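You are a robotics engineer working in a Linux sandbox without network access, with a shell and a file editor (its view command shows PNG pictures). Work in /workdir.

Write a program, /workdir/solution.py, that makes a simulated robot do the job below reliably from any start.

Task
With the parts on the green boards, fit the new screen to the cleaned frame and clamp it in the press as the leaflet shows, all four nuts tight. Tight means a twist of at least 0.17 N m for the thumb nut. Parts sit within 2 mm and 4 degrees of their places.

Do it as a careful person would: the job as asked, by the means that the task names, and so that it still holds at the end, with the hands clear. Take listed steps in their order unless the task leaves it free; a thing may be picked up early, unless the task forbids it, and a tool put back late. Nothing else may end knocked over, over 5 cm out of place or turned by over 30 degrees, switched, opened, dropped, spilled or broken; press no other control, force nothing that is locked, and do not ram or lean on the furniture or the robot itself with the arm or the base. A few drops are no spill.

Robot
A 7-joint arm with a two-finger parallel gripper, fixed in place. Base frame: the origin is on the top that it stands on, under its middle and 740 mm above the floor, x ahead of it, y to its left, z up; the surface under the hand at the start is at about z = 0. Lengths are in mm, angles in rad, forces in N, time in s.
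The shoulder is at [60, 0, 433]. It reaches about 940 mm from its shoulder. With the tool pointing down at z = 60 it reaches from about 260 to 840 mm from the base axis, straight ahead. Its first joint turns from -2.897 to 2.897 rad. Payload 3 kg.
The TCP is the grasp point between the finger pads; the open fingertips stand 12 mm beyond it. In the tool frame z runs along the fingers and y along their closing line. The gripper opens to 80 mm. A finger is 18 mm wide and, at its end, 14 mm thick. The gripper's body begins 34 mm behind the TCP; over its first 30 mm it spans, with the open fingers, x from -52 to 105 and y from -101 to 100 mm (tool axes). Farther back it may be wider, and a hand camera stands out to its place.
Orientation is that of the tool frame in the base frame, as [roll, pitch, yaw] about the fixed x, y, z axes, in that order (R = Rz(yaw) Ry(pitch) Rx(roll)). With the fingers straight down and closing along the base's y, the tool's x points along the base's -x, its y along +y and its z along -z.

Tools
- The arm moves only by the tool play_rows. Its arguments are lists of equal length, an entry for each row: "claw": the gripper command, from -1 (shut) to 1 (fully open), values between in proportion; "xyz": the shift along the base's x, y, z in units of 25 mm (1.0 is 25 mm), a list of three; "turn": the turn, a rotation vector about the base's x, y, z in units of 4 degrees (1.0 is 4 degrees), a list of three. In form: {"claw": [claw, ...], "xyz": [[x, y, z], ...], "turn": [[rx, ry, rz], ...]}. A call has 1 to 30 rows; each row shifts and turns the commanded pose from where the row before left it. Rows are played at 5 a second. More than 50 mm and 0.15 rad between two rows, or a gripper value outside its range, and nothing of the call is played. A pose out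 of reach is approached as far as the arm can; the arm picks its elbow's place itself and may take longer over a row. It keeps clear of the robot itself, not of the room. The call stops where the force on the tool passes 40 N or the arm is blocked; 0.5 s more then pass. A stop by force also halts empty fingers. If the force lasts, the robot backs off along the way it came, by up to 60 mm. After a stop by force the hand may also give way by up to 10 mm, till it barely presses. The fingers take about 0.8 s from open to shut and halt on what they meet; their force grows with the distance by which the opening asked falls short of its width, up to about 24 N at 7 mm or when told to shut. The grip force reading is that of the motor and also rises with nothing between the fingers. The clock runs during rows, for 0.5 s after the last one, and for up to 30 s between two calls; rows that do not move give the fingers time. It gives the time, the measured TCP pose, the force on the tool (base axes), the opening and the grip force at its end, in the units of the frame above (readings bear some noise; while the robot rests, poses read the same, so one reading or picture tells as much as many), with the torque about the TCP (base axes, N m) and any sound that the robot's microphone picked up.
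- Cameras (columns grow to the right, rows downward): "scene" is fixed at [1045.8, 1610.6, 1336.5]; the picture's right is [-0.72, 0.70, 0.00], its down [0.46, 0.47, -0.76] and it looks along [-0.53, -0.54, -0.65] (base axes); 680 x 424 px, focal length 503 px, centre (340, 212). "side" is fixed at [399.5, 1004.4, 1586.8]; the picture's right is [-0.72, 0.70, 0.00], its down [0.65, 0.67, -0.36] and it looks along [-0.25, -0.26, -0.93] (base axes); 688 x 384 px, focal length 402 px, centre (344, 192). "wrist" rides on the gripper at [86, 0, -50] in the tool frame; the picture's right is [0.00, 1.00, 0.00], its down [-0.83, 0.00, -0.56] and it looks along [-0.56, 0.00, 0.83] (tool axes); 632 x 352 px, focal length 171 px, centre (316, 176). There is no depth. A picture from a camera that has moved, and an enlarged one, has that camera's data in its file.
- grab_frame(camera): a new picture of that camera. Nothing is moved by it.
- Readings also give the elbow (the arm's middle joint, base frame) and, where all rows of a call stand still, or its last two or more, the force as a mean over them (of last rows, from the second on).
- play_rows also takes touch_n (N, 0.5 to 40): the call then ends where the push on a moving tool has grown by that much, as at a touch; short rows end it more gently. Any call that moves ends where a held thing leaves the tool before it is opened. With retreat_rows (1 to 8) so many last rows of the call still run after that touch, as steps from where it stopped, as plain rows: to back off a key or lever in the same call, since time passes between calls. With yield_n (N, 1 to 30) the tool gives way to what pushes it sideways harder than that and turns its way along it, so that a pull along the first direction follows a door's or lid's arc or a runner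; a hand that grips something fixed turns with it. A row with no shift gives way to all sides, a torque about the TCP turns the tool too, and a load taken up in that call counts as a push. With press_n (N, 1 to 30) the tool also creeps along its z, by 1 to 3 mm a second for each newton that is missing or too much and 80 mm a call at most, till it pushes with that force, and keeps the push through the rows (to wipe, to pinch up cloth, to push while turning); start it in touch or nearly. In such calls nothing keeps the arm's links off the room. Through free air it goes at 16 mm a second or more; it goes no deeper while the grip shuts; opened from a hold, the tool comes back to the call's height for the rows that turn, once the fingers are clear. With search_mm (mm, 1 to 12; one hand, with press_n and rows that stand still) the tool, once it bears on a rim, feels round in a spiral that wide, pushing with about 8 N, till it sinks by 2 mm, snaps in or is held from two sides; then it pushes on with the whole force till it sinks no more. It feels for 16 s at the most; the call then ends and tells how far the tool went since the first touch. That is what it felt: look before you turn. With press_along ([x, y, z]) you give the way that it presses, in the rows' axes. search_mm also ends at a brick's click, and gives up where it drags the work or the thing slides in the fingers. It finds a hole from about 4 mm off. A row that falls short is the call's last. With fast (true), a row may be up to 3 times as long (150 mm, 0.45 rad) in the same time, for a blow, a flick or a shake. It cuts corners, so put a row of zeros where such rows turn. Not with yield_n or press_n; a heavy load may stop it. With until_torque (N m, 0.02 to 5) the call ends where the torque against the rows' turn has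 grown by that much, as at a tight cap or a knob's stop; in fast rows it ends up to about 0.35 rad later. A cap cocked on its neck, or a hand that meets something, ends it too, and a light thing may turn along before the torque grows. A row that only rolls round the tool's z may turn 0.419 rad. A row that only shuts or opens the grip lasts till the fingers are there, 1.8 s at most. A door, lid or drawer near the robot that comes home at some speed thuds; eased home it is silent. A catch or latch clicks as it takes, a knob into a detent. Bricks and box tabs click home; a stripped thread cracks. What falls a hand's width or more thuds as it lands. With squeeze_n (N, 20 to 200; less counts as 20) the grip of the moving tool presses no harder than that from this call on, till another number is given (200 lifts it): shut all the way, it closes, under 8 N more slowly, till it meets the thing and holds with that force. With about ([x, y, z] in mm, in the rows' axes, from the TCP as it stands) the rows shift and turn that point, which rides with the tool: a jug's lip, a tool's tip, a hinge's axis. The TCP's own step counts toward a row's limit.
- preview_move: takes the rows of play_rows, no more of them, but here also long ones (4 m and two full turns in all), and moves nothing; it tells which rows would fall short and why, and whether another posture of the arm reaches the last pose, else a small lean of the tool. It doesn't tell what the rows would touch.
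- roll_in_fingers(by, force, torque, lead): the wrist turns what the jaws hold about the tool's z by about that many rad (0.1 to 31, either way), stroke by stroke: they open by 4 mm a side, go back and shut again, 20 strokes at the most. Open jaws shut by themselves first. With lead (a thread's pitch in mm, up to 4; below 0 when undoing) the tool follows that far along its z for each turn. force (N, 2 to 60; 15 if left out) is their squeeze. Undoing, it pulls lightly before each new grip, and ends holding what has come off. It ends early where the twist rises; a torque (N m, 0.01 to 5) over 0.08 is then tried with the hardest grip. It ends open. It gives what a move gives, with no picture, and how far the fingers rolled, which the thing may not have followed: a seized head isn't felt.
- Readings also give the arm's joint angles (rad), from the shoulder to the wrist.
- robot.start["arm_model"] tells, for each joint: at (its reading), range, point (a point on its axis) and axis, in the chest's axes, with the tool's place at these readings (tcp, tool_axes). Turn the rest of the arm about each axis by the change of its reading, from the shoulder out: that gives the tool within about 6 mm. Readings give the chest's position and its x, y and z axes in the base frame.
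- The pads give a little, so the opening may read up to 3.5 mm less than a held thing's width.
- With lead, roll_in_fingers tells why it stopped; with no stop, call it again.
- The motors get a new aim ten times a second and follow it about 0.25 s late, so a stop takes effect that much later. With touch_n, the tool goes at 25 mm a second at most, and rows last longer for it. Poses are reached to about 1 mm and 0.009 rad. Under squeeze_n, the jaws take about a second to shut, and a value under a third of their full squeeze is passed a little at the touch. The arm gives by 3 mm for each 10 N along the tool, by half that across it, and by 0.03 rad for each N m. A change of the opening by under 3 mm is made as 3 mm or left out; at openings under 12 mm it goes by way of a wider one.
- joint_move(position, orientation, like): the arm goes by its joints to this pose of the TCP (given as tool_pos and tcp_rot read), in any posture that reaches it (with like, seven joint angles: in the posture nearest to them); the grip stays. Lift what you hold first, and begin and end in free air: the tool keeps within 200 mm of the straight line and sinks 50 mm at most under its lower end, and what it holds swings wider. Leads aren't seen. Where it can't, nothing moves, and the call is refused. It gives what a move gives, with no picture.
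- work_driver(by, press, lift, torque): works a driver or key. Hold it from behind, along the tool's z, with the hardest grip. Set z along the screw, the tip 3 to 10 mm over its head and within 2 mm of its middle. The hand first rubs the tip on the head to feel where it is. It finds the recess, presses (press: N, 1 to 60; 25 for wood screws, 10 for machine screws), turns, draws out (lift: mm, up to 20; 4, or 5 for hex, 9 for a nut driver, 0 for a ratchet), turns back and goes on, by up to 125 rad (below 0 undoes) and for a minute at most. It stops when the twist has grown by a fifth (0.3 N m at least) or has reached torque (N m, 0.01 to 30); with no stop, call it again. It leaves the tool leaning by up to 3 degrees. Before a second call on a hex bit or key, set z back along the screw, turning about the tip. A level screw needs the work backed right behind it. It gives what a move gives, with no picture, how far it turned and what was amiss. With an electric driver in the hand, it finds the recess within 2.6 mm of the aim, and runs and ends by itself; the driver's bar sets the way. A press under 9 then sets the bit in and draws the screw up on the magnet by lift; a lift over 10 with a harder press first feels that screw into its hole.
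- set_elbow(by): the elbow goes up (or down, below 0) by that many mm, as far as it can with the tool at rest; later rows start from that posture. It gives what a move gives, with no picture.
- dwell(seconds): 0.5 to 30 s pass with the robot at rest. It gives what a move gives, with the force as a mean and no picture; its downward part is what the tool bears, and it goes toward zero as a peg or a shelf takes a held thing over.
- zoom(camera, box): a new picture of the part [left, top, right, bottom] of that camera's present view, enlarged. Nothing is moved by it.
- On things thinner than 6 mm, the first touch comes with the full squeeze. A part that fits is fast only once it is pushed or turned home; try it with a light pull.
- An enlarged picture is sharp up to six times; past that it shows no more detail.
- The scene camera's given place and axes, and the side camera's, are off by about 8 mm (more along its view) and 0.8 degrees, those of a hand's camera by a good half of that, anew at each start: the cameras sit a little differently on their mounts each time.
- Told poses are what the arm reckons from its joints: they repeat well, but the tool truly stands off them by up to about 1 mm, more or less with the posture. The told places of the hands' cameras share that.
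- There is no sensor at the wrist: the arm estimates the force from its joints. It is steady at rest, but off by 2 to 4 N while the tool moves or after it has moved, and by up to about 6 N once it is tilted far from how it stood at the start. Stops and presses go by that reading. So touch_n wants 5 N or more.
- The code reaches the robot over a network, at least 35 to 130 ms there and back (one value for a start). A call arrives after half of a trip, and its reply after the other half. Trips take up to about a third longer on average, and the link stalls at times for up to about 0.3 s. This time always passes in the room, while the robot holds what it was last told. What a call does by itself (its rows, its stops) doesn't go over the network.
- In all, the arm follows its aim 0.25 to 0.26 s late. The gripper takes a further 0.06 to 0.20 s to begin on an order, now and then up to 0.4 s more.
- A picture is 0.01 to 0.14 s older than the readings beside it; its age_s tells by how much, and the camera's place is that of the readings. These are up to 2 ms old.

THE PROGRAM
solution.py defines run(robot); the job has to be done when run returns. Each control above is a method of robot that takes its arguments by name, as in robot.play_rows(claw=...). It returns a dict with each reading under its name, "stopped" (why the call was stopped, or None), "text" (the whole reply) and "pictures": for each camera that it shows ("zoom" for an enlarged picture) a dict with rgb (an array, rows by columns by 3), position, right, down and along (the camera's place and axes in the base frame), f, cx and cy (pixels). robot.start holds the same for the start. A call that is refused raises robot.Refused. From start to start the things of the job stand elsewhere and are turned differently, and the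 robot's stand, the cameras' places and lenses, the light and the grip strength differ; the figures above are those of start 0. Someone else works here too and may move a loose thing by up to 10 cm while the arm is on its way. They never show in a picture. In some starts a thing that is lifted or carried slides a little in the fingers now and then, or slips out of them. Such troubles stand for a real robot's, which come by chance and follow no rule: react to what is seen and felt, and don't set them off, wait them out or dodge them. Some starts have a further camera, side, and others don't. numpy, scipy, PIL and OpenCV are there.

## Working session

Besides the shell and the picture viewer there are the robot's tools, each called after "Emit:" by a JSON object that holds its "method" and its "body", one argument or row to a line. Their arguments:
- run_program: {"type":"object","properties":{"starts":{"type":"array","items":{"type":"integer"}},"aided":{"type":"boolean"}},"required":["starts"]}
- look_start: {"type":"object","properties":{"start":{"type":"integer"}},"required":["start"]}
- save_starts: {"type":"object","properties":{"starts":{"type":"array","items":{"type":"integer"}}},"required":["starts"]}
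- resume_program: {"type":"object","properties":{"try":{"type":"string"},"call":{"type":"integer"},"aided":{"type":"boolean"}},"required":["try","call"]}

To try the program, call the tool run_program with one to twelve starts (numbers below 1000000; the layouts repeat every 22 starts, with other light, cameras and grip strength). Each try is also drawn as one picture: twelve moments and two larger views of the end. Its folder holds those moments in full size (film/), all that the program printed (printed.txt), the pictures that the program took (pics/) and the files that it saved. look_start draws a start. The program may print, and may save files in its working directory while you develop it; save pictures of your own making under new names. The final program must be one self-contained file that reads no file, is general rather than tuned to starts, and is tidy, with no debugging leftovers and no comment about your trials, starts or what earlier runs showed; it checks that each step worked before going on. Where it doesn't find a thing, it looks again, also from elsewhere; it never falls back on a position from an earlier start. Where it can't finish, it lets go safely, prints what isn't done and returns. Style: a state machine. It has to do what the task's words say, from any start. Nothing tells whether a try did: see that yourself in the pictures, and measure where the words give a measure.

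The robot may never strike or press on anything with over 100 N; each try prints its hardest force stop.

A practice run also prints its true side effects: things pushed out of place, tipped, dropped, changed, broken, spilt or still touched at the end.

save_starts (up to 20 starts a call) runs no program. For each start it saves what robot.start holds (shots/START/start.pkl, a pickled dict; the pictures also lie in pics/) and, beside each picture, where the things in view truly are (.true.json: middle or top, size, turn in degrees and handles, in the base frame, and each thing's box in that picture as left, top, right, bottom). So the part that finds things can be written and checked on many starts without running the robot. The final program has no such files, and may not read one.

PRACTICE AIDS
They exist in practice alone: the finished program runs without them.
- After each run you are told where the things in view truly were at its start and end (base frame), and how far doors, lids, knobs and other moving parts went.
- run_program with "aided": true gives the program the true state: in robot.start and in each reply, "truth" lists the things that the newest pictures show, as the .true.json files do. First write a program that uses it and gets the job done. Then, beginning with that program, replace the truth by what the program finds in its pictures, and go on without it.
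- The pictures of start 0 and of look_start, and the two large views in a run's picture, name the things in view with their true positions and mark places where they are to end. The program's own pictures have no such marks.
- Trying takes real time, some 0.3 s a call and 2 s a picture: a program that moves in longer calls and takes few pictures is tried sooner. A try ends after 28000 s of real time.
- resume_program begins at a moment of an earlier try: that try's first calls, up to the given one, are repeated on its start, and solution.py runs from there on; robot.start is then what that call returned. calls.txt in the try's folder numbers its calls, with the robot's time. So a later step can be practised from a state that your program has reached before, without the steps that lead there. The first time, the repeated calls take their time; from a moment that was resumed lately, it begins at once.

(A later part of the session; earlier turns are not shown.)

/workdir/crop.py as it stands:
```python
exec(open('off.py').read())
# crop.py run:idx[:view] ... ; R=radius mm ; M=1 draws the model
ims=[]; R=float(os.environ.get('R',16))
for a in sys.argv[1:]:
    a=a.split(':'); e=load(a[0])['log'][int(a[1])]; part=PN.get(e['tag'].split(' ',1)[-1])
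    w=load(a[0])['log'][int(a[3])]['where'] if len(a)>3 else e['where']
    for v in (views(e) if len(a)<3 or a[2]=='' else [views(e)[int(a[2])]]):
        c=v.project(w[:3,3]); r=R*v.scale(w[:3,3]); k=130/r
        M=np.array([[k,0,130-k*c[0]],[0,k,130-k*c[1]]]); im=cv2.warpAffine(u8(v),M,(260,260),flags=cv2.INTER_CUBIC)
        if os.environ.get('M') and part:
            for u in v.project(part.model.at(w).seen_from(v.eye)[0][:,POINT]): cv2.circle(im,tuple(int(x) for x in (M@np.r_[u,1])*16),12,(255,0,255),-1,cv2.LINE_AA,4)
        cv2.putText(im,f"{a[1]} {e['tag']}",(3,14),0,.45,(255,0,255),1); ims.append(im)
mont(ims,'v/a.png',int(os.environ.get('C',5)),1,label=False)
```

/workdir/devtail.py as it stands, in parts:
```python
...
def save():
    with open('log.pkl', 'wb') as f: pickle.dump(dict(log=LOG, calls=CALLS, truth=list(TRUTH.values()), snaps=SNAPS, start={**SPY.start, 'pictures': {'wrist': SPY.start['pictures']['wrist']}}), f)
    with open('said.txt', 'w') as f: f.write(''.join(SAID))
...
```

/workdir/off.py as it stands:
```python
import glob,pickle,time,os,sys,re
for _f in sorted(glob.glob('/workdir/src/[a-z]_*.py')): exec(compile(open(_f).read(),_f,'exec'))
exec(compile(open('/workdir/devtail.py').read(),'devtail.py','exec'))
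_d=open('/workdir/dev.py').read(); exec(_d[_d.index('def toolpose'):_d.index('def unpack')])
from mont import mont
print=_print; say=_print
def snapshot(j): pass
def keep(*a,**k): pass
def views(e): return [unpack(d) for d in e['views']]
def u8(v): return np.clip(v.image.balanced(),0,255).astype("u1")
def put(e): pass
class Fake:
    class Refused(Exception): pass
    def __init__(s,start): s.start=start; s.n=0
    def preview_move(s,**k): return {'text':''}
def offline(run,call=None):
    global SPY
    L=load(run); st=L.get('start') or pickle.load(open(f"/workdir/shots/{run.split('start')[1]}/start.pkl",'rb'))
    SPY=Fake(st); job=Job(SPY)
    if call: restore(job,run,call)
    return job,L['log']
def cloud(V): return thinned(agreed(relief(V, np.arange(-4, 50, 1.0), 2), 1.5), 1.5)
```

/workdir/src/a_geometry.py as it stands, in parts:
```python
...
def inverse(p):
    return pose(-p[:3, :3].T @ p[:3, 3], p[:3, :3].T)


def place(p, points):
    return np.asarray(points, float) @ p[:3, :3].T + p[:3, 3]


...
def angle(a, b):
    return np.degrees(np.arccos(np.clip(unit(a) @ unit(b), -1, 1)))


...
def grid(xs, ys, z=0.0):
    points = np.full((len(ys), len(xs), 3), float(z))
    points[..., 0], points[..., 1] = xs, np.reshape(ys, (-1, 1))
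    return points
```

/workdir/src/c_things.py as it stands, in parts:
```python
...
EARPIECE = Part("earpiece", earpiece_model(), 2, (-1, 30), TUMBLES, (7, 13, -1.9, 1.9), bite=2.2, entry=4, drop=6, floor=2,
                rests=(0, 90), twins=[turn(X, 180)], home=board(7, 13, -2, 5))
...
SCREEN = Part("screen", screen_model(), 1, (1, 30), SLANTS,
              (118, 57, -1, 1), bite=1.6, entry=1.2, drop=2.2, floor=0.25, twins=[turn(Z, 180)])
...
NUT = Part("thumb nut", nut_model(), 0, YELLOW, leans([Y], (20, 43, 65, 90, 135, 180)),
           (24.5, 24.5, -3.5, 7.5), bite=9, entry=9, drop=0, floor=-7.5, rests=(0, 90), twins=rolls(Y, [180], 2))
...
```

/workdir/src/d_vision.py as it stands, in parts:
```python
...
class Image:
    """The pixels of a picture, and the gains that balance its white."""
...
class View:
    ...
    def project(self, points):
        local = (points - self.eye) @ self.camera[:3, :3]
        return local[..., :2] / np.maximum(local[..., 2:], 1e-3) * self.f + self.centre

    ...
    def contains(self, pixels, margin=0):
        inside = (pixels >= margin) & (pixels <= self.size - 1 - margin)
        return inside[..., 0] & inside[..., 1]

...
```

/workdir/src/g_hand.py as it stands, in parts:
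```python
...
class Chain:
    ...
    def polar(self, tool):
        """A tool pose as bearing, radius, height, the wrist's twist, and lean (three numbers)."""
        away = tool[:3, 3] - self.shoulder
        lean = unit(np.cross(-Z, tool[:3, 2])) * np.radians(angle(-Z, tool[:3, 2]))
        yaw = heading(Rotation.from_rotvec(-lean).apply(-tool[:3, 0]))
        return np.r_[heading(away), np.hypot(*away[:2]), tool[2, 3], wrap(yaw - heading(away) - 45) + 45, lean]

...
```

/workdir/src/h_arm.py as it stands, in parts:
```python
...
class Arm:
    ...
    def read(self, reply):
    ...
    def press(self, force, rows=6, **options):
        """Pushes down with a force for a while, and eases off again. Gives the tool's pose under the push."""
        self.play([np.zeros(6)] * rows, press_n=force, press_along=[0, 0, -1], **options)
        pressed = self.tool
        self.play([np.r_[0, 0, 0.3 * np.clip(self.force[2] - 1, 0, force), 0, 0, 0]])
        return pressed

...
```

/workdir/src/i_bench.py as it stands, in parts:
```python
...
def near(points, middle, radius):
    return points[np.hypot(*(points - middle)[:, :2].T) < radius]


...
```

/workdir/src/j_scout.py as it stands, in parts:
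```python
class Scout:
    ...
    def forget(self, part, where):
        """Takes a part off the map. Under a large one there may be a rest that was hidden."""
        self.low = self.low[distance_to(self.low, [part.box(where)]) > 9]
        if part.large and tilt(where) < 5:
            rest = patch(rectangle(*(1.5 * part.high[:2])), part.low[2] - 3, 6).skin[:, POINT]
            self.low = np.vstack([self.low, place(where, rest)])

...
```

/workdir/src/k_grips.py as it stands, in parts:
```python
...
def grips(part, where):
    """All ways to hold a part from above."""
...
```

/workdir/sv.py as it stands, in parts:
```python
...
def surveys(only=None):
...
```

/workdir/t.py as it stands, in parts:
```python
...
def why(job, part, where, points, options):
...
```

```bash
cd /workdir; ./S 054_start120 360 900 | cut -c1-140; echo; ./S 054_start128 340 900 | cut -c1-140
```

```text
 360 L26    gauge -0.39 lean 0 
 363 L26    pre [-0.6 -0.5  0.3] belief 0.48 
 366 L27    at [ 0.4 -0.2 -0.1] [ 0.1  0.3 -1.6]
 367 L27    STOP play_rows stopped in row 1: the force on the tool passed its limit at 40 N (the readings are from after the stop); the comm
 367 L27    shut 11.0 [ 1.1  0.1 -2.0] [-0.2  0.2  3.1]
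 368 L27  >> Trouble: the part has left the fingers
 368 L27    in state pick
 373 L27    unwound [ 1.1 -0.1  0.2  2.7  0.0  0.5 -2.4]
 391 L28  around [142.0 322.8   0.0] 8
 391 L28  leads earpiece [0.97, 0.91, 0.91, 0.9, 0.94, 0.88, 0.92]
 398 L28  examine earpiece [287.8 463.4   7.2] -> [277.8 465.4   1.8] tilt 178 belief 0.33 
 405 L29  examine earpiece [277.8 465.4   1.8] -> [287.5 465.4   1.1] tilt 174 belief 0.29 
 405 L30  leads earpiece [0.91, 0.91, 0.9, 0.94, 0.88, 0.92, 0.91]
 412 L30  examine earpiece [252.2 462.3   9.0] -> [262.3 461.5   8.7] tilt 90 belief 0.28 
 421 L31  examine earpiece [262.3 461.5   8.7] -> [271.4 461.7   9.1] tilt 90 belief 0.32 
 421 L32  leads earpiece [0.9, 0.94, 0.88, 0.92, 0.91, 0.91, 0.9]
 428 L32  examine earpiece [226.5 463.4   2.2] -> [234.0 467.8   9.2] tilt 90 belief 0.40 
 435 L33  examine earpiece [234.0 467.8   9.2] -> [227.3 465.4  -0.3] tilt 179 belief 0.34 
 435 L34  >> Trouble: there is no way to take hold of the earpiece
 435 L34    in state plan_aside
 442 L34  examine earpiece [227.3 465.4  -0.3] -> [231.1 467.5  -2.3] tilt 90 belief 0.44 
 449 L35  examine earpiece [231.1 467.5  -2.3] -> [236.3 467.9  -0.5] tilt 90 belief 0.31 
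 468 L37  around [227.3 465.4  -0.0] 9
 468 L37  leads earpiece [0.92, 0.92, 0.9, 0.94, 0.83, 0.76, 0.92]
 477 L37  examine earpiece [300.3 537.6   5.9] -> [300.1 528.0   4.4] tilt 92 belief 0.29 
 484 L38  examine earpiece [300.1 528.0   4.4] -> [300.4 535.0   6.5] tilt 83 belief 0.23 
 484 L39  leads earpiece [0.92, 0.9, 0.94, 0.83, 0.76, 0.92, 0.91]
 491 L39  examine earpiece [300.3 547.2   7.2] -> [300.6 538.0   6.5] tilt 83 belief 0.25 
 498 L40  examine earpiece [300.6 538.0   6.5] -> [301.2 529.8   9.5] tilt 90 belief 0.45 
 498 L41  plan earpiece cost 30.0 w 13 gap 4 [-13.4   0.0  -8.3] lean 8 8
 499 L41    spot [  1.7 111.0 -12.3] tilt 90
 504 L41    pre [ 0.7 -0.0  0.3] belief 0.30 
 507 L42    at [-0.1  0.5 -0.0] [ 1.5 -1.5  1.4]
 508 L42    shut 0.0 [-0.1  0.5 -0.0] [ 1.6 -1.8  1.3]
 508 L42  >> Trouble: the fingers didn't shut on the earpiece
 508 L42    in state pick
 517 L42  examine earpiece [301.2 529.8   9.5] -> [301.6 530.3  10.4] tilt 90 belief 0.34 
 525 L43  examine earpiece [301.6 530.3  10.4] -> [301.4 540.3   4.5] tilt 90 belief 0.32 
 544 L45  around [301.2 529.8   0.0] 9
 544 L45  leads earpiece [0.89, 0.85, 0.94, 0.81, 0.92, 0.92, 0.91]
 551 L45  examine earpiece [278.7 527.6   7.8] -> [277.5 534.7  17.0] tilt 90 belief 0.31 
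 558 L46  examine earpiece [277.5 534.7  17.0] -> [278.2 527.6  10.7] tilt 90 belief 0.31 
 558 L47  leads earpiece [0.85, 0.94, 0.81, 0.92, 0.92, 0.91, 0.91]
 565 L47  examine earpiece [266.4 543.3  17.7] -> [266.0 553.7  16.4] tilt 111 belief 0.32 
 572 L48  examine earpiece [266.0 553.7  16.4] -> [267.7 554.3  16.7] tilt 90 belief 0.25 
 572 L49  leads earpiece [0.94, 0.81, 0.92, 0.92, 0.91, 0.91, 0.73]
 580 L49  examine earpiece [229.7 818.5  13.4] -> [231.0 810.1  12.7] tilt 90 belief 0.22 
 580 L50  leads earpiece [0.81, 0.92, 0.92, 0.91, 0.91, 0.73, 0.9]
 587 L50  examine earpiece [279.0 578.0   9.0] -> [278.6 584.8   9.1] tilt 90 belief 0.40 
 594 L51  examine earpiece [278.6 584.8   9.1] -> [278.0 581.0  16.9] tilt 90 belief 0.44 
 594 L52  >> Trouble: there is no way to take hold of the earpiece
 594 L52    in state plan_aside
 601 L52  examine earpiece [278.0 581.0  16.9] -> [278.4 587.5   8.2] tilt 90 belief 0.24 
 608 L53  examine earpiece [278.4 587.5   8.2] -> [278.8 586.8   8.1] tilt 90 belief 0.41 
 608 L54  >> Trouble: there is no way to take hold of the earpiece
 608 L54    in state plan_aside
 615 L54  examine earpiece [278.8 586.8   8.1] -> [278.5 587.1   8.0] tilt 90 belief 0.42 
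 622 L55  examine earpiece [278.5 587.1   8.0] -> [278.1 590.5  11.5] tilt 90 belief 0.33 
 640 L57  around [278.8 586.8   0.0] 9
 640 L57  leads earpiece [0.89, 0.88, 0.84, 0.85, 0.87, 0.83, 0.86]
 647 L57  examine earpiece [299.5 613.2   1.6] -> [299.2 622.9   6.1] tilt 90 belief 0.20 
 647 L58  leads earpiece [0.84, 0.85, 0.87, 0.83, 0.86, 0.91, 0.88]
 654 L58  examine earpiece [298.8 573.4   3.5] -> [299.2 570.3   5.6] tilt 90 belief 0.20 
 654 L59  leads earpiece [0.85, 0.87, 0.83, 0.86, 0.91, 0.88, 0.85]
 661 L59  examine earpiece [299.4 565.0   6.6] -> [299.0 567.8   5.3] tilt 90 belief 0.19 
 661 L60  leads earpiece [0.87, 0.83, 0.86, 0.91, 0.88, 0.85, 0.82]
 668 L60  examine earpiece [299.5 633.6   5.3] -> [298.7 628.3   6.3] tilt 91 belief 0.18 
 687 L62  around [287.8 463.4   0.0] 9
 687 L62  leads earpiece [0.9, 0.92, 0.88, 0.96, 0.9, 0.92, 0.92]
 695 L62  examine earpiece [299.1 473.6   2.2] -> [300.1 480.5  -2.1] tilt 90 belief 0.23 
 695 L63  leads earpiece [0.92, 0.88, 0.96, 0.9, 0.92, 0.92, 0.91]
 702 L63  examine earpiece [298.9 513.9   2.2] -> [299.3 522.0   5.4] tilt 91 belief 0.23 
 709 L64  examine earpiece [299.3 522.0   5.4] -> [300.9 513.4   7.8] tilt 90 belief 0.23 
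 709 L65  leads earpiece [0.88, 0.96, 0.9, 0.92, 0.92, 0.91, 0.91]
 716 L65  examine earpiece [298.9 503.1   2.2] -> [300.8 511.0   6.0] tilt 90 belief 0.32 
 723 L66  examine earpiece [300.8 511.0   6.0] -> [301.3 512.1   9.7] tilt 90 belief 0.44 
 723 L67  plan earpiece cost 33.2 w 13 gap 4 [-13.4   0.0  -8.3] lean 7 8
 724 L67    spot [  4.1 112.3 -12.3] tilt 90
 728 L67    pre [-0.7 -0.4  0.2] belief 0.03 
 728 L68  >> Trouble: the earpiece isn't where it was
 728 L68    in state pick
 737 L68  examine earpiece [301.3 512.1   9.7] -> [298.4 520.8   6.1] tilt 90 belief 0.17 
 756 L70  around [301.3 512.1   0.0] 9
 756 L70  leads earpiece [0.86, 0.96, 0.86, 0.92, 0.92, 0.77, 0.91]
 764 L70  examine earpiece [273.6 463.4   2.2] -> [272.2 465.4  -0.4] tilt 178 belief 0.40 
 771 L71  examine earpiece [272.2 465.4  -0.4] -> [261.9 467.7  -1.5] tilt 90 belief 0.44 
 771 L72  >> Trouble: there is no way to take hold of the earpiece
 771 L72    in state plan_aside
 778 L72  examine earpiece [261.9 467.7  -1.5] -> [260.8 467.0  -0.8] tilt 90 belief 0.36 
 785 L73  examine earpiece [260.8 467.0  -0.8] -> [257.0 467.6  -7.7] tilt 90 belief 0.31 
 803 L75  around [261.9 467.7  -0.0] 9
 803 L75  leads earpiece [0.96, 0.92, 0.92, 0.78, 0.91, 0.91, 0.91]
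 803 L75  Traceback (most recent call last):

 342 L24    unwound [ 0.4 -0.1  0.0  2.7 -0.0  0.5 -2.0]
 345 L24  examine earpiece [276.7 -35.5  13.4] -> [280.0 -33.6  18.0] tilt 90 belief 0.44 
 347 L25    unwound [-0.1 -0.1  0.0  2.7  0.0  0.5 -2.4]
 352 L25    unwound [ 0.1 -0.1  0.0  2.7  0.0  0.5  0.4]
 357 L25  examine earpiece [280.0 -33.6  18.0] -> [280.0 -33.6  12.8] tilt 90 belief 0.39 
 357 L26  plan earpiece cost 16.8 w 13 gap 4 [-10.1   0.0   7.3] lean 45 18
 359 L26    unwound [-0.5 -0.1  0.0  2.7  0.0  0.5 -0.2]
 360 L26    spot [-61.8 272.3 -12.3] tilt 27
 365 L26    pre [0.5 0.4 0.4] belief 0.46 
 368 L27    at [ 0.1  0.3 -2.5] [-1.4  0.5  1.1]
 368 L27  >> Trouble: the fingers didn't get down beside the earpiece
 368 L27    in state pick
 376 L27    unwound [ 0.3 -0.1 -0.2  2.7 -0.0  0.5  0.4]
 381 L27  examine earpiece [280.0 -33.6  12.8] -> [281.0 -32.7  12.5] tilt 90 belief 0.43 
 383 L28    unwound [-0.5 -0.1 -0.0  2.7 -0.0  0.5 -0.2]
 388 L28    unwound [-0.4 -0.1  0.2  2.7  0.0  0.5 -1.0]
 392 L28  examine earpiece [281.0 -32.7  12.5] -> [280.7 -38.9  18.3] tilt 90 belief 0.30 
 405 L30  around [280.0 -33.6   0.0] 6
 405 L30  leads earpiece [0.84, 0.8, 0.8, 0.83, 0.77, 0.77, 0.69]
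 412 L30  examine earpiece [659.8 354.9  11.5] -> [668.1 349.9   6.9] tilt 90 belief 0.21 
 412 L31  leads earpiece [0.8, 0.8, 0.83, 0.77, 0.77, 0.69, 0.72]
 419 L31  examine earpiece [451.6  32.6   8.4] -> [456.6  22.4  11.9] tilt 90 belief 0.41 
 426 L32  examine earpiece [456.6  22.4  11.9] -> [450.4  29.1  11.0] tilt 90 belief 0.35 
 426 L33  plan earpiece cost 21.6 w 13 gap 4 [-12.8   0.0   2.8] lean 30 15
 427 L33    spot [-42.5 248.3 -12.3] tilt 45
 430 L33    pre [ 0.5  0.2 -0.0] belief 0.22 
 432 L34  >> Trouble: something is in the way beside the earpiece
 432 L34    in state pick
 441 L34  examine earpiece [450.4  29.1  11.0] -> [447.2  32.9  11.0] tilt 90 belief 0.36 
 448 L35  examine earpiece [447.2  32.9  11.0] -> [456.6  22.7  11.3] tilt 90 belief 0.44 
 448 L36  plan earpiece cost 24.6 w 13 gap 4 [-11.4   0.0   5.1] lean 15 30
 449 L36    spot [-42.5 248.3 -12.3] tilt 45
 452 L36    pre [ 0.4  0.0 -0.0] belief 0.24 
 454 L37  >> Trouble: something is in the way beside the earpiece
 454 L37    in state pick
 463 L37  examine earpiece [456.6  22.7  11.3] -> [448.1  31.7  11.1] tilt 90 belief 0.41 
 470 L38  examine earpiece [448.1  31.7  11.1] -> [458.1  21.2  12.1] tilt 90 belief 0.33 
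 470 L39  plan earpiece cost 29.7 w 13 gap 4 [-10.8   0.0   6.2] lean 30 24
 471 L39    spot [-42.5 248.3 -12.3] tilt 36
 474 L39    pre [ 0.2 -0.1  0.8] belief 0.17 
 474 L40  >> Trouble: the earpiece isn't where it was
 474 L40    in state pick
 483 L40  examine earpiece [458.1  21.2  12.1] -> [460.4  18.4  17.0] tilt 90 belief 0.33 
 490 L41  examine earpiece [460.4  18.4  17.0] -> [457.5  22.0  11.1] tilt 90 belief 0.37 
 490 L42  plan earpiece cost 33.6 w 13 gap 4 [-11.4   0.0   5.1] lean 15 30
 491 L42    spot [-42.5 248.3 -12.3] tilt 45
 494 L42    pre [ 0.3  0.1 -0.7] belief 0.24 
 496 L43  >> Trouble: something is in the way beside the earpiece
 496 L43    in state pick
 505 L43  examine earpiece [457.5  22.0  11.1] -> [448.0  31.3  11.6] tilt 90 belief 0.39 
 512 L44  examine earpiece [448.0  31.3  11.6] -> [450.2  29.3  11.4] tilt 90 belief 0.38 
 512 L45  plan earpiece cost 36.6 w 13 gap 4 [-11.4   0.0   5.1] lean 15 39
 513 L45    spot [-42.5 248.3 -12.3] tilt 36
 518 L45    pre [-0.4 -0.4  0.1] belief 0.01 
 518 L46  >> Trouble: the earpiece isn't where it was
 518 L46    in state pick
 527 L46  examine earpiece [450.2  29.3  11.4] -> [458.1  22.1  16.1] tilt 90 belief 0.27 
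 535 L47  examine earpiece [458.1  22.1  16.1] -> [455.1  24.1  11.7] tilt 90 belief 0.34 
 535 L48  plan earpiece cost 40.1 w 13 gap 4 [-12.0   0.0   4.0] lean 0 45
 536 L48    spot [-42.5 248.3 -12.3] tilt 45
 539 L48    pre [-0.2 -0.2  0.0] belief 0.05 
 539 L49  >> Trouble: the earpiece isn't where it was
 539 L49    in state pick
 548 L49  examine earpiece [455.1  24.1  11.7] -> [464.3  16.0  12.4] tilt 89 belief 0.23 
 567 L51  around [455.1  24.1   0.0] 9
 567 L51  leads earpiece [0.89, 0.87, 0.85, 0.77, 0.79, 0.81, 0.73]
 567 L51  leads earpiece [0.87, 0.85, 0.77, 0.79, 0.81, 0.73, 0.83]
 574 L51  examine earpiece [556.8 149.0  19.0] -> [549.7 157.9  18.0] tilt 90 belief 0.20 
 574 L52  leads earpiece [0.85, 0.77, 0.79, 0.81, 0.73, 0.83, 0.8]
 581 L52  examine earpiece [611.7 188.4   7.2] -> [617.0 194.8   6.0] tilt 90 belief 0.23 
 588 L54  around [601.1   1.2   0.0] 3
 588 L54  leads earpiece [0.88, 0.83, 0.84, 0.83, 0.79, 0.81, 0.76]
 595 L54  examine earpiece [576.4 153.0  14.0] -> [585.4 162.8   5.3] tilt 90 belief 0.27 
 602 L55  examine earpiece [585.4 162.8   5.3] -> [578.7 153.3   9.8] tilt 90 belief 0.41 
 602 L56  plan earpiece cost 29.1 w 13 gap 4 [-13.6   0.0  -3.7] lean 15 15
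 603 L56    spot [-42.0 248.3 -12.3] tilt 90
 606 L56    pre [-0.6  0.4  0.1] belief 0.01 
 606 L57  >> Trouble: the earpiece isn't where it was
 606 L57    in state pick
 615 L57  examine earpiece [578.7 153.3   9.8] -> [584.9 162.8   5.9] tilt 92 belief 0.27 
 624 L58  examine earpiece [584.9 162.8   5.9] -> [587.6 162.7   9.6] tilt 90 belief 0.42 
 624 L59  plan earpiece cost 40.9 w 13 gap 4 [-13.4   0.0  -8.3] lean 7 7
 625 L59    spot [-42.0 248.3 -12.3] tilt 90
 628 L59    pre [-1.2  1.3  0.1] belief 0.02 
 628 L60  >> Trouble: the earpiece isn't where it was
 628 L60    in state pick
 638 L60  examine earpiece [587.6 162.7   9.6] -> [579.9 157.8   5.9] tilt 90 belief 0.22 
 656 L62  around [587.6 162.7   0.0] 9
 656 L62  leads earpiece [0.91, 0.73, 0.74, 0.83, 0.71, 0.75, 0.81]
 656 L62  leads earpiece [0.73, 0.74, 0.83, 0.71, 0.75, 0.81, 0.84]
 663 L62  examine earpiece [553.4 158.3   2.8] -> [556.9 160.9   6.6] tilt 90 belief 0.27 
 670 L63  examine earpiece [556.9 160.9   6.6] -> [552.3 163.7  12.3] tilt 90 belief 0.21 
 670 L64  leads earpiece [0.74, 0.83, 0.71, 0.75, 0.81, 0.84, 0.68]
 677 L64  examine earpiece [579.1 203.8  19.0] -> [579.7 204.3  16.8] tilt 111 belief 0.32 
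 684 L65  examine earpiece [579.7 204.3  16.8] -> [580.9 203.6  22.6] tilt 90 belief 0.27 
 690 L67  around [668.0  69.1   0.0] 3
 690 L67  leads earpiece [0.79, 0.84, 0.83, 0.83, 0.83, 0.8, 0.77]
 697 L67  examine earpiece [580.2 157.4  12.1] -> [584.3 162.3   5.9] tilt 91 belief 0.26 
 704 L68  examine earpiece [584.3 162.3   5.9] -> [577.2 152.3   9.4] tilt 90 belief 0.42 
 704 L69  plan earpiece cost 39.3 w 13 gap 4 [-12.9   0.0  -5.2] lean 30 30
 705 L69    spot [-42.1 248.3 -12.3] tilt 90
 708 L69    pre [-0.2  0.2 -0.2] belief 0.14 
 708 L70  >> Trouble: the earpiece isn't where it was
 708 L70    in state pick
 717 L70  examine earpiece [577.2 152.3   9.4] -> [580.9 158.8   6.8] tilt 91 belief 0.23 
 724 L71  examine earpiece [580.9 158.8   6.8] -> [587.1 162.2   7.9] tilt 91 belief 0.41 
 724 L72  >> Trouble: there is no way to take hold of the earpiece
 724 L72    in state plan_aside
 731 L72  examine earpiece [587.1 162.2   7.9] -> [592.1 167.0   9.9] tilt 90 belief 0.48 
 738 L73  examine earpiece [592.1 167.0   9.9] -> [593.5 171.0   5.8] tilt 90 belief 0.23 
 756 L75  around [587.1 162.2   0.0] 9
 756 L75  leads earpiece [0.84, 0.7, 0.75, 0.84, 0.83, 0.83, 0.68]
 756 L75  leads earpiece [0.7, 0.75, 0.84, 0.83, 0.83, 0.68, 0.83]
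 763 L75  examine earpiece [582.2 187.3  12.1] -> [572.8 196.5  16.3] tilt 95 belief 0.31 
 770 L76  examine earpiece [572.8 196.5  16.3] -> [579.9 203.0  16.8] tilt 90 belief 0.30 
 770 L77  leads earpiece [0.75, 0.84, 0.83, 0.83, 0.68, 0.83, 0.77]
 777 L77  examine earpiece [544.5 122.2   1.6] -> [551.4 126.2   9.5] tilt 90 belief 0.45 
 784 L78  examine earpiece [551.4 126.2   9.5] -> [552.2 129.5   5.7] tilt 90 belief 0.21 
 784 L79  leads earpiece [0.84, 0.83, 0.83, 0.68, 0.83, 0.77, 0.66]
 791 L79  examine earpiece [534.6 148.4  19.0] -> [531.8 144.9  24.0] tilt 178 belief 0.19 
 810 L81  around [556.8 149.0   0.0] 9
 810 L81  leads earpiece [0.8, 0.78, 0.79, 0.81, 0.83, 0.79, 0.81]
 818 L81  examine earpiece [567.5 145.2   2.2] -> [573.4 147.0  10.2] tilt 178 belief 0.21 
 818 L82  leads earpiece [0.78, 0.79, 0.81, 0.83, 0.79, 0.81, 0.7]
 825 L82  examine earpiece [576.2 153.4   6.6] -> [588.1 164.2   4.2] tilt 92 belief 0.25 
 832 L83  examine earpiece [588.1 164.2   4.2] -> [593.1 168.2   9.2] tilt 90 belief 0.48 
 832 L84  >> Trouble: there is no way to take hold of the earpiece
 832 L84    in state plan_aside
 839 L84  examine earpiece [593.1 168.2   9.2] -> [591.7 166.8   9.1] tilt 90 belief 0.48 
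 848 L85  examine earpiece [591.7 166.8   9.1] -> [582.3 158.6   4.2] tilt 92 belief 0.28 
 866 L87  around [593.1 168.2   0.0] 9
 866 L87  leads earpiece [0.74, 0.68, 0.83, 0.83, 0.83, 0.83, 0.77]
 866 L87  Traceback (most recent call last):
```

```bash
cd /workdir; ./S 054_start126 235 1010 | cut -c1-140 | head -70; echo; ./S 054_start123 1100 1200 | cut -c1-140 | head -30; echo; ./S 054_start129 505 540 | cut -c1-140
```

```text
 235 L13  check end stop [-0.3 -0.3 -0.0 -0.2 -0.6 -0.1] belief 0.79 
 235 L14  STEP 2 frame 
 235 L14  leads frame [0.61, 0.46, 0.46, 0.45, 0.42, 0.41, 0.39]
 242 L14  examine frame [137.9 790.9  16.9] -> [139.2 790.5  18.4] tilt 0 belief 0.90 
 242 L15  plan frame cost 1.8 w 60 gap 4 [-1.6  0.0 11.4] lean 8 8
 247 L15    pre [-0.6 -0.2  0.0] belief 0.80 
 252 L16    at [-0.6  0.3 -0.9] [ 0.8  0.8 -1.0]
 253 L16    shut 59.3 [-0.7  0.2 -0.9] [ 0.5 -0.6  1.6]
 256 L16    STOP play_rows stopped in row 9: the held thing left the tool; the commanded pose is now the measured one
 256 L16  >> Trouble: the part has left the fingers
 256 L16    in state insert
 277 L17  around [275.2 569.5   0.0] 9
 277 L17  leads frame [0.48, 0.46, 0.46, 0.4, 0.45, 0.32, 0.42]
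 284 L17  examine frame [245.2 613.5   8.9] -> [252.0 610.3  22.6] tilt 13 belief 0.18 
 284 L18  leads frame [0.46, 0.46, 0.4, 0.45, 0.32, 0.42, 0.41]
 291 L18  examine frame [325.9 434.9   4.9] -> [331.7 433.0   0.5] tilt 0 belief 0.06 
 291 L19  leads frame [0.46, 0.4, 0.45, 0.32, 0.42, 0.41, 0.32]
 298 L19  examine frame [263.0 435.3   4.9] -> [265.0 458.3  -2.1] tilt 0 belief 0.06 
 298 L20  leads frame [0.45, 0.32, 0.41, 0.32, 0.39, 0.24, 0.22]
 305 L20  examine frame [263.0 551.3   0.9] -> [260.6 533.1  -5.6] tilt 0 belief 0.05 
 323 L22  around [245.2 613.5   0.0] 9
 323 L22  leads frame [0.39, 0.41, 0.33, 0.29, 0.28, 0.32, 0.32]
 331 L22  examine frame [249.2 611.5  16.9] -> [251.9 610.7  22.3] tilt 13 belief 0.17 
 331 L23  leads frame [0.41, 0.33, 0.29, 0.28, 0.32, 0.32, 0.24]
 338 L23  examine frame [305.9 572.9   8.9] -> [326.0 547.3   7.4] tilt 0 belief 0.07 
 356 L25  around [325.9 434.9   0.0] 9
 356 L25  leads frame [0.32, 0.39, 0.32, 0.3, 0.3, 0.32, 0.21]
 363 L25  examine frame [323.9 434.9  24.9] -> [326.9 433.5  14.1] tilt 0 belief 0.05 
 363 L26  leads frame [0.39, 0.32, 0.3, 0.3, 0.32, 0.21, 0.32]
 370 L26  examine frame [335.9 508.9  16.9] -> [326.9 532.9   5.0] tilt 0 belief 0.05 
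 388 L28  around [263.0 435.3   0.0] 9
 419 L29  survey 15
 419 L29  leads frame [0.34, 0.32, 0.34, 0.32, 0.36, 0.36, 0.29]
 427 L29  examine frame [269.1 431.0   4.9] -> [261.6 435.1  -3.5] tilt 11 belief 0.05 
 445 L31  around [263.0 551.3   0.0] 9
 445 L31  leads frame [0.3, 0.3, 0.27, 0.36, 0.36, 0.34, 0.28]
 452 L31  examine frame [261.0 505.3  16.9] -> [260.7 526.0  18.8] tilt 0 belief 0.05 
 452 L32  leads frame [0.3, 0.27, 0.36, 0.36, 0.28, 0.32, 0.25]
 459 L32  examine frame [337.0 507.3  24.9] -> [326.8 529.2  14.2] tilt 8 belief 0.05 
 477 L34  around [305.9 572.9   0.0] 9
 477 L34  leads frame [0.33, 0.27, 0.36, 0.36, 0.28, 0.26, 0.3]
 484 L34  examine frame [247.9 612.9  12.9] -> [251.4 610.9  21.8] tilt 13 belief 0.16 
 484 L35  leads frame [0.27, 0.36, 0.28, 0.26, 0.3, 0.3, 0.21]
 491 L35  examine frame [329.9 536.9   0.9] -> [332.1 536.0  -8.8] tilt 7 belief 0.06 
 491 L36  leads frame [0.36, 0.28, 0.26, 0.3, 0.3, 0.21, 0.29]
 498 L36  examine frame [347.0 573.3   0.9] -> [331.3 598.3  -4.6] tilt 0 belief 0.05 
 516 L38  around [249.2 611.5   0.0] 9
 516 L38  leads frame [0.3, 0.25, 0.24, 0.27, 0.19, 0.3, 0.29]
 523 L38  examine frame [253.2 611.5  20.9] -> [251.6 605.9  25.2] tilt 11 belief 0.17 
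 541 L40  around [335.9 508.9   0.0] 9
 572 L41  survey 15
 572 L41  leads frame [0.33, 0.27, 0.23, 0.21, 0.26, 0.22, 0.23]
 579 L41  examine frame [265.1 481.0   0.9] -> [266.6 477.0  -7.1] tilt 8 belief 0.06 
 579 L42  leads frame [0.27, 0.23, 0.21, 0.26, 0.22, 0.23, 0.24]
 586 L42  examine frame [325.9 434.9   4.9] -> [331.8 433.4   2.4] tilt 0 belief 0.06 
 604 L44  around [347.0 573.3   0.0] 9
 604 L44  leads frame [0.26, 0.21, 0.24, 0.23, 0.26, 0.25, 0.3]
 611 L44  examine frame [331.0 503.3  12.9] -> [331.9 509.5  19.3] tilt 0 belief 0.05 
 611 L45  >> Trouble: no frame is to be found
 611 L45    in state locate
 611 L45  leads frame [0.21, 0.24, 0.23, 0.26, 0.25, 0.3, 0.29]
 618 L45  examine frame [351.0 629.3   0.9] -> [362.2 622.0  -3.0] tilt 0 belief 0.02 
 618 L46  leads frame [0.24, 0.23, 0.26, 0.25, 0.3, 0.29, 0.28]
 625 L46  examine frame [251.0 611.3  16.9] -> [251.1 610.9  23.9] tilt 15 belief 0.19 
 625 L47  leads frame [0.23, 0.26, 0.25, 0.3, 0.29, 0.28, 0.24]
 634 L47  examine frame [439.0 523.3  24.9] -> [444.1 527.3  15.6] tilt 20 belief 0.03 
 652 L49  around [269.1 431.0   0.0] 9
 652 L49  leads frame [0.27, 0.25, 0.24, 0.24, 0.3, 0.29, 0.21]
 660 L49  examine frame [269.1 431.0  12.9] -> [260.2 433.6   1.8] tilt 0 belief 0.06 
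 660 L50  leads frame [0.25, 0.24, 0.24, 0.3, 0.29, 0.21, 0.28]

1110 L91    wrench 2 4.1/34 4.0/20 3.4/35 2.6/44 2.6/51 3.1/67 3.8/45 4.1/59 4.1/35 3.6/34 2.6/11 2.9/68 3.8/52
1112 L91    nut []
1120 L91  check thumb nut [ 0.0 -0.2  0.1 -0.1 -0.3  1.5] belief 0.47 
1120 L92  STEP 16 thumb nut 
1120 L92  leads thumb nut [0.57, 0.42, 0.41, 0.33, 0.31, 0.31, 0.3]
1127 L92  examine thumb nut [558.8 359.0  10.6] -> [557.3 359.7   8.7] tilt 0 belief 0.52 
1127 L93  >> Trouble: there is no way to take hold of the thumb nut
1127 L93    in state plan_aside
1136 L93  examine thumb nut [557.3 359.7   8.7] -> [557.9 359.8   7.2] tilt 0 belief 0.45 
1147 L94  examine thumb nut [557.9 359.8   7.2] -> [556.7 360.2   8.0] tilt 0 belief 0.43 
1147 L95  >> Trouble: there is no way to take hold of the thumb nut
1147 L95    in state plan_aside
1159 L95  examine thumb nut [556.7 360.2   8.0] -> [557.5 359.6   8.2] tilt 0 belief 0.51 
1159 L96  >> Trouble: there is no way to take hold of the thumb nut
1159 L96    in state plan_aside
1168 L96  examine thumb nut [557.5 359.6   8.2] -> [557.8 359.6   8.1] tilt 0 belief 0.47 
1180 L97  examine thumb nut [557.8 359.6   8.1] -> [557.3 359.9   8.0] tilt 0 belief 0.47 
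1180 L98  >> Trouble: there is no way to take hold of the thumb nut
1180 L98    in state plan_aside
1180 L98  Traceback (most recent call last):

 510 L39    thumb [57.9 -0.0] 0.05
 519 L39  check selfie camera [ 0.7  0.3 -0.8 -0.0 -0.0  0.1] belief 0.64 
 519 L40  STEP 6 screen 
 519 L40  leads screen [0.73, 0.38, 0.36, 0.36, 0.33, 0.33, 0.32]
 527 L40  examine screen [ 431.4 -752.1   -2.0] -> [ 427.6 -739.9   15.0] tilt 0 belief 0.80 
 527 L41  >> Trouble: there is no way to take hold of the screen
 527 L41    in state plan_aside
 534 L41  examine screen [ 427.6 -739.9   15.0] -> [ 427.8 -739.9   14.1] tilt 0 belief 0.83 
 534 L42  >> Trouble: there is no way to take hold of the screen
 534 L42    in state plan_aside
```

```bash
cd /workdir; ./S 054_start120 335 362; ./S 054_start128 318 346; R=22 C=6 python3 crop.py 054_start120:24 054_start120:25 054_start120:26 054_start128:24 054_start128:25 054_start128:26; cp v/a.png v/b.png;  R=85 C=6 python3 crop.py 054_start126:17 054_start123:92 054_start129:40; cp v/a.png v/c.png; python3 - <<'E'
from PIL import Image
a=[Image.open('/workdir/v/%s.png'%n) for n in 'bc']
o=Image.new('RGB',(max(i.width for i in a),sum(i.height for i in a))); y=0
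for i in a: o.paste(i,(0,y)); y+=i.height
o.save('/workdir/v/a.png')
E
```

```text
 342 L23  check fingerprint reader [ 2.1 -1.2  0.4  0.0  0.0 -0.2] belief 0.59 
 342 L24  STEP 4 earpiece 
 342 L24  leads earpiece [0.5, 0.36, 0.19, 0.19, 0.18, 0.18, 0.18]
 349 L24  examine earpiece [143.4 322.1  12.5] -> [142.9 323.1  15.6] tilt 0 belief 0.75 
 349 L25  plan earpiece cost 2.6 w 13 gap 4 [ 0.0 -0.0 11.7] lean 0 0
 350 L25    spot [-96.8 218.7 -12.3] tilt 0
 354 L25    pre [-0.7  0.0  0.1] belief 0.45 
 360 L26    gauge -0.39 lean 0 
 325 L23    thumb [-43.9   0.0] -0.10
 335 L23  check fingerprint reader [ 1.5 -1.5  0.5  0.0 -0.0  0.3] belief 0.48 
 335 L24  STEP 4 earpiece 
 335 L24  leads earpiece [0.21, 0.11, 0.11, 0.11, 0.1, 0.1, 0.08]
 342 L24    unwound [ 0.4 -0.1  0.0  2.7 -0.0  0.5 -2.0]
 345 L24  examine earpiece [276.7 -35.5  13.4] -> [280.0 -33.6  18.0] tilt 90 belief 0.44 
```

View /workdir/v/a.png

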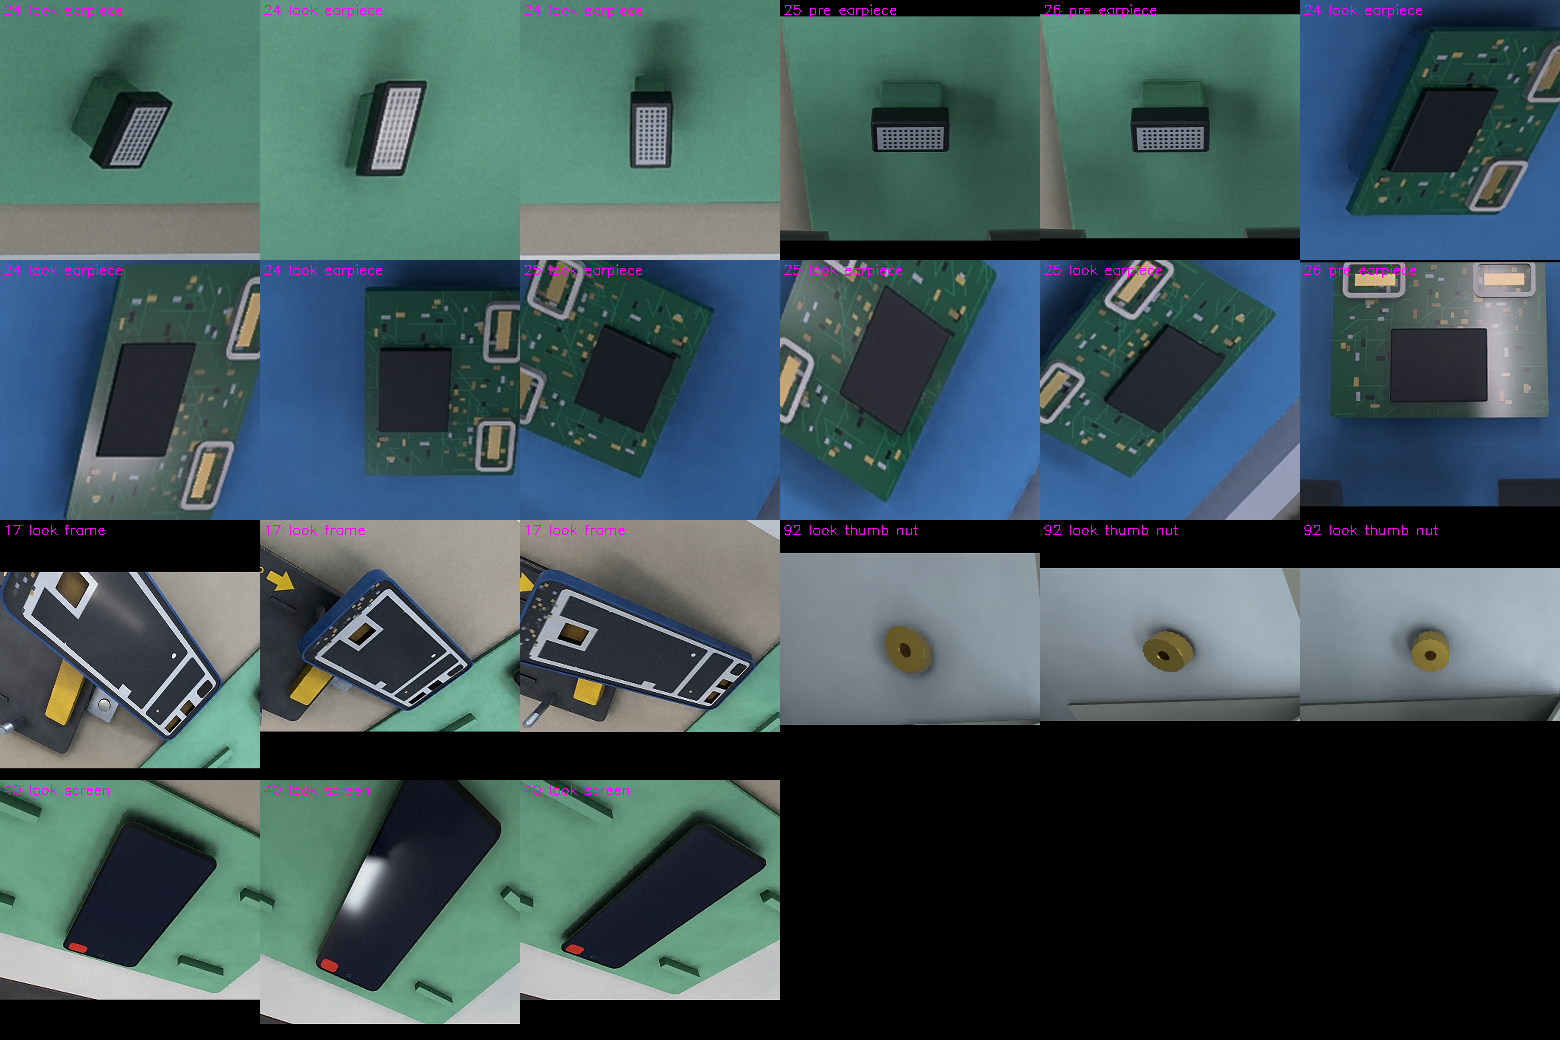

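```bash
cd /workdir; sed -n 60,91p src/g_hand.py; cat > q3.py <<'E'
exec(open('t.py').read().split("if __name__")[0])
for run,call,part,li in (('054_start123',1120,NUT,92),('054_start129',519,SCREEN,40)):
    job,L=offline(run,call); e=L[li]; V=views(e); where=e['where']; job.scout.forget(part,where); pts=np.vstack([cloud(V),job.scout.low])
    print(run,e['tag'],where[:3,3],place(inverse(job.scout.press),where[:3,3]), job.arm.chain.shoulder, job.scout.press[:3,3])
    t=time.time(); ok=why(job,part,where,pts,grips(part,where)[::(3 if part is NUT else 1)]); print(time.time()-t)
    tall=near(job.scout.tall,where[:3,3],200); loc=place(inverse(job.scout.press),tall)
    for z0,z1 in ((0,30),(30,60),(60,100),(100,160),(160,400)):
        m=(tall[:,2]>=z0)&(tall[:,2]<z1)
        if m.any(): i=np.hypot(*(tall[m]-where[:3,3])[:,:2].T).argmin(); print(z0,z1,m.sum(),loc[m][i],np.hypot(*(tall[m][i]-where[:3,3])[:2]))
    for k in ('ok','sight','tall'):
        for _,g,s in sorted([o for o in ok if o[0]==k],key=lambda o:(o[1].cost if k!='tall' else -min(o[2])))[:5]:
            T=where@g.hold; print(k,'%.1f'%g.cost,np.round(s,1),'lean %.0f'%angle(T[:3,2],-Z),job.arm.chain.polar(T)[:4], T[:3,2]*100)
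E
cat > q5.py <<'E'
exec(open('off.py').read())
job,L=offline('054_start128',335); S=job.scout.surveys[0]; P=job.scout.press
print([(round(s,2),place(inverse(P),w[:3,3])) for s,w in S.ranked[EARPIECE][:6]] if EARPIECE in S.ranked else 'no')
ims=[]
G=place(P,grid(np.arange(-420,260,.8),np.arange(-250,330,.8),3))
best=np.full(G.shape[:2],1e9); out=np.zeros(G.shape[:2]+(3,),'u1')
for v in S.views:
    px=v.project(G); d=np.where(v.contains(px),np.linalg.norm(G-v.eye,axis=2),1e9); im=cv2.remap(u8(v),np.float32(px[...,0]),np.float32(px[...,1]),cv2.INTER_LINEAR)
    m=d<best; out[m]=im[m]; best[m]=d[m]
cv2.imwrite('v/a.png',cv2.resize(out[::-1,:,::-1],None,fx=1.5,fy=1.5))
E
python3 q3.py > o1.txt 2>&1 & python3 q5.py; wait; cat o1.txt
```

```text
    def unpolar(self, values):
        bearing, radius, height, twist = values[:4]
        position = self.shoulder * (1, 1, 0) + place(turn(Z, bearing), (radius, 0, height))
        return nudge(np.r_[position, values[4:]]) @ tool_down(bearing + twist)

    def twist_cost(self, tool):
        """Grows toward the ends of the wrist's turn, where the elbow would swing aside."""
        return max(abs(self.polar(tool)[3] - 45) - 100, 0) / 12

    def cramp(self, tool):
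        """Grows toward the base, where the wrist passes through its straight posture."""
        return max(340 - self.polar(tool)[1], 0) / 40

    def solve(self, goal):
        """Joint angles with the elbow up that hold the tool at a pose; None if it is out of reach."""
        values = self.polar(goal)
        joints = np.array([np.radians(values[0]), 0.5, 0, 2.0, 0, 0.7, -np.radians(values[3])])
        across = place(turn(Z, values[0]), Y)
        in_plane = self.unpolar(np.r_[values[:4], across * (across @ values[4:])])
        weights = np.array([1, 1, 1, 300, 300, 300])
        low, high = self.low + (0.1, 0.1, 0.1, 0.55, 0.1, 0.02, 0.15), self.high - (0.1, 0.1, 0.1, 0.02, 0.1, 0.1, 0.15)
        for target, rounds in ((in_plane, 8), (goal, 30)):
            for _ in range(rounds):
                tool, change = self.forward(joints)
                error, change = difference(target, tool) * weights, change * weights[:, None]
                if np.linalg.norm(error) < 0.5:
                    break
                held = ((joints <= low) | (joints >= high)) * 1e4
                step = np.linalg.solve(change.T @ change + np.diag(50 + held), change.T @ error)
                joints = np.clip(joints + step * min(1, 0.4 / abs(step).max()), low, high)
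        return joints if np.linalg.norm(error) < 0.5 else None
no
054_start123 look thumb nut [557.3 359.7   8.7] [-244.6 -262.2   -3.4] [ 60.0   0.0 433.0] [295.1 604.3  12.1]
Counter({'tall': 3235, 'floor': 2301, 'handlow': 448, 'reach': 80})
29.7579607963562
0 30 226 [-210.4 -261.2    7.9] 34.214142852918066
30 60 523 [-210.4 -261.2   21.9] 34.214142852918066
60 100 756 [-210.4 -261.2   49.9] 34.214142852918066
100 160 929 [-210.4 -261.2   91.9] 34.214142852918066
160 400 1766 [-210.4 -261.2  147.9] 34.214142852918066
tall 2.2 [3.6 3.2] lean 16 [ 35.2 608.9  17.0  56.1] [ -0.6  27.5 -96.1]
tall 4.8 [2.7 2.5] lean 16 [ 35.3 609.7  21.2  56.0] [ -0.6  27.5 -96.1]
tall 1.6 [1.1 1.0] lean 16 [ 35.4 610.3  17.7  55.9] [ -0.6  27.5 -96.1]
tall 5.4 [0.7 1.3] lean 26 [ 35.5 605.9  19.5  25.8] [ 21.1  38.4 -89.9]
tall 4.1 [0.7 0.8] lean 26 [ 35.6 607.5  20.4  25.7] [ 21.1  38.4 -89.9]
054_start129 look screen [ 427.6 -739.9   15.0] [270.8  24.4   2.7] [ 60.0   0.0 433.1] [ 219.1 -565.4   12.3]
Counter({'reach': 464, 'crowd': 56, 'floor': 36})
1.0137999057769775
```

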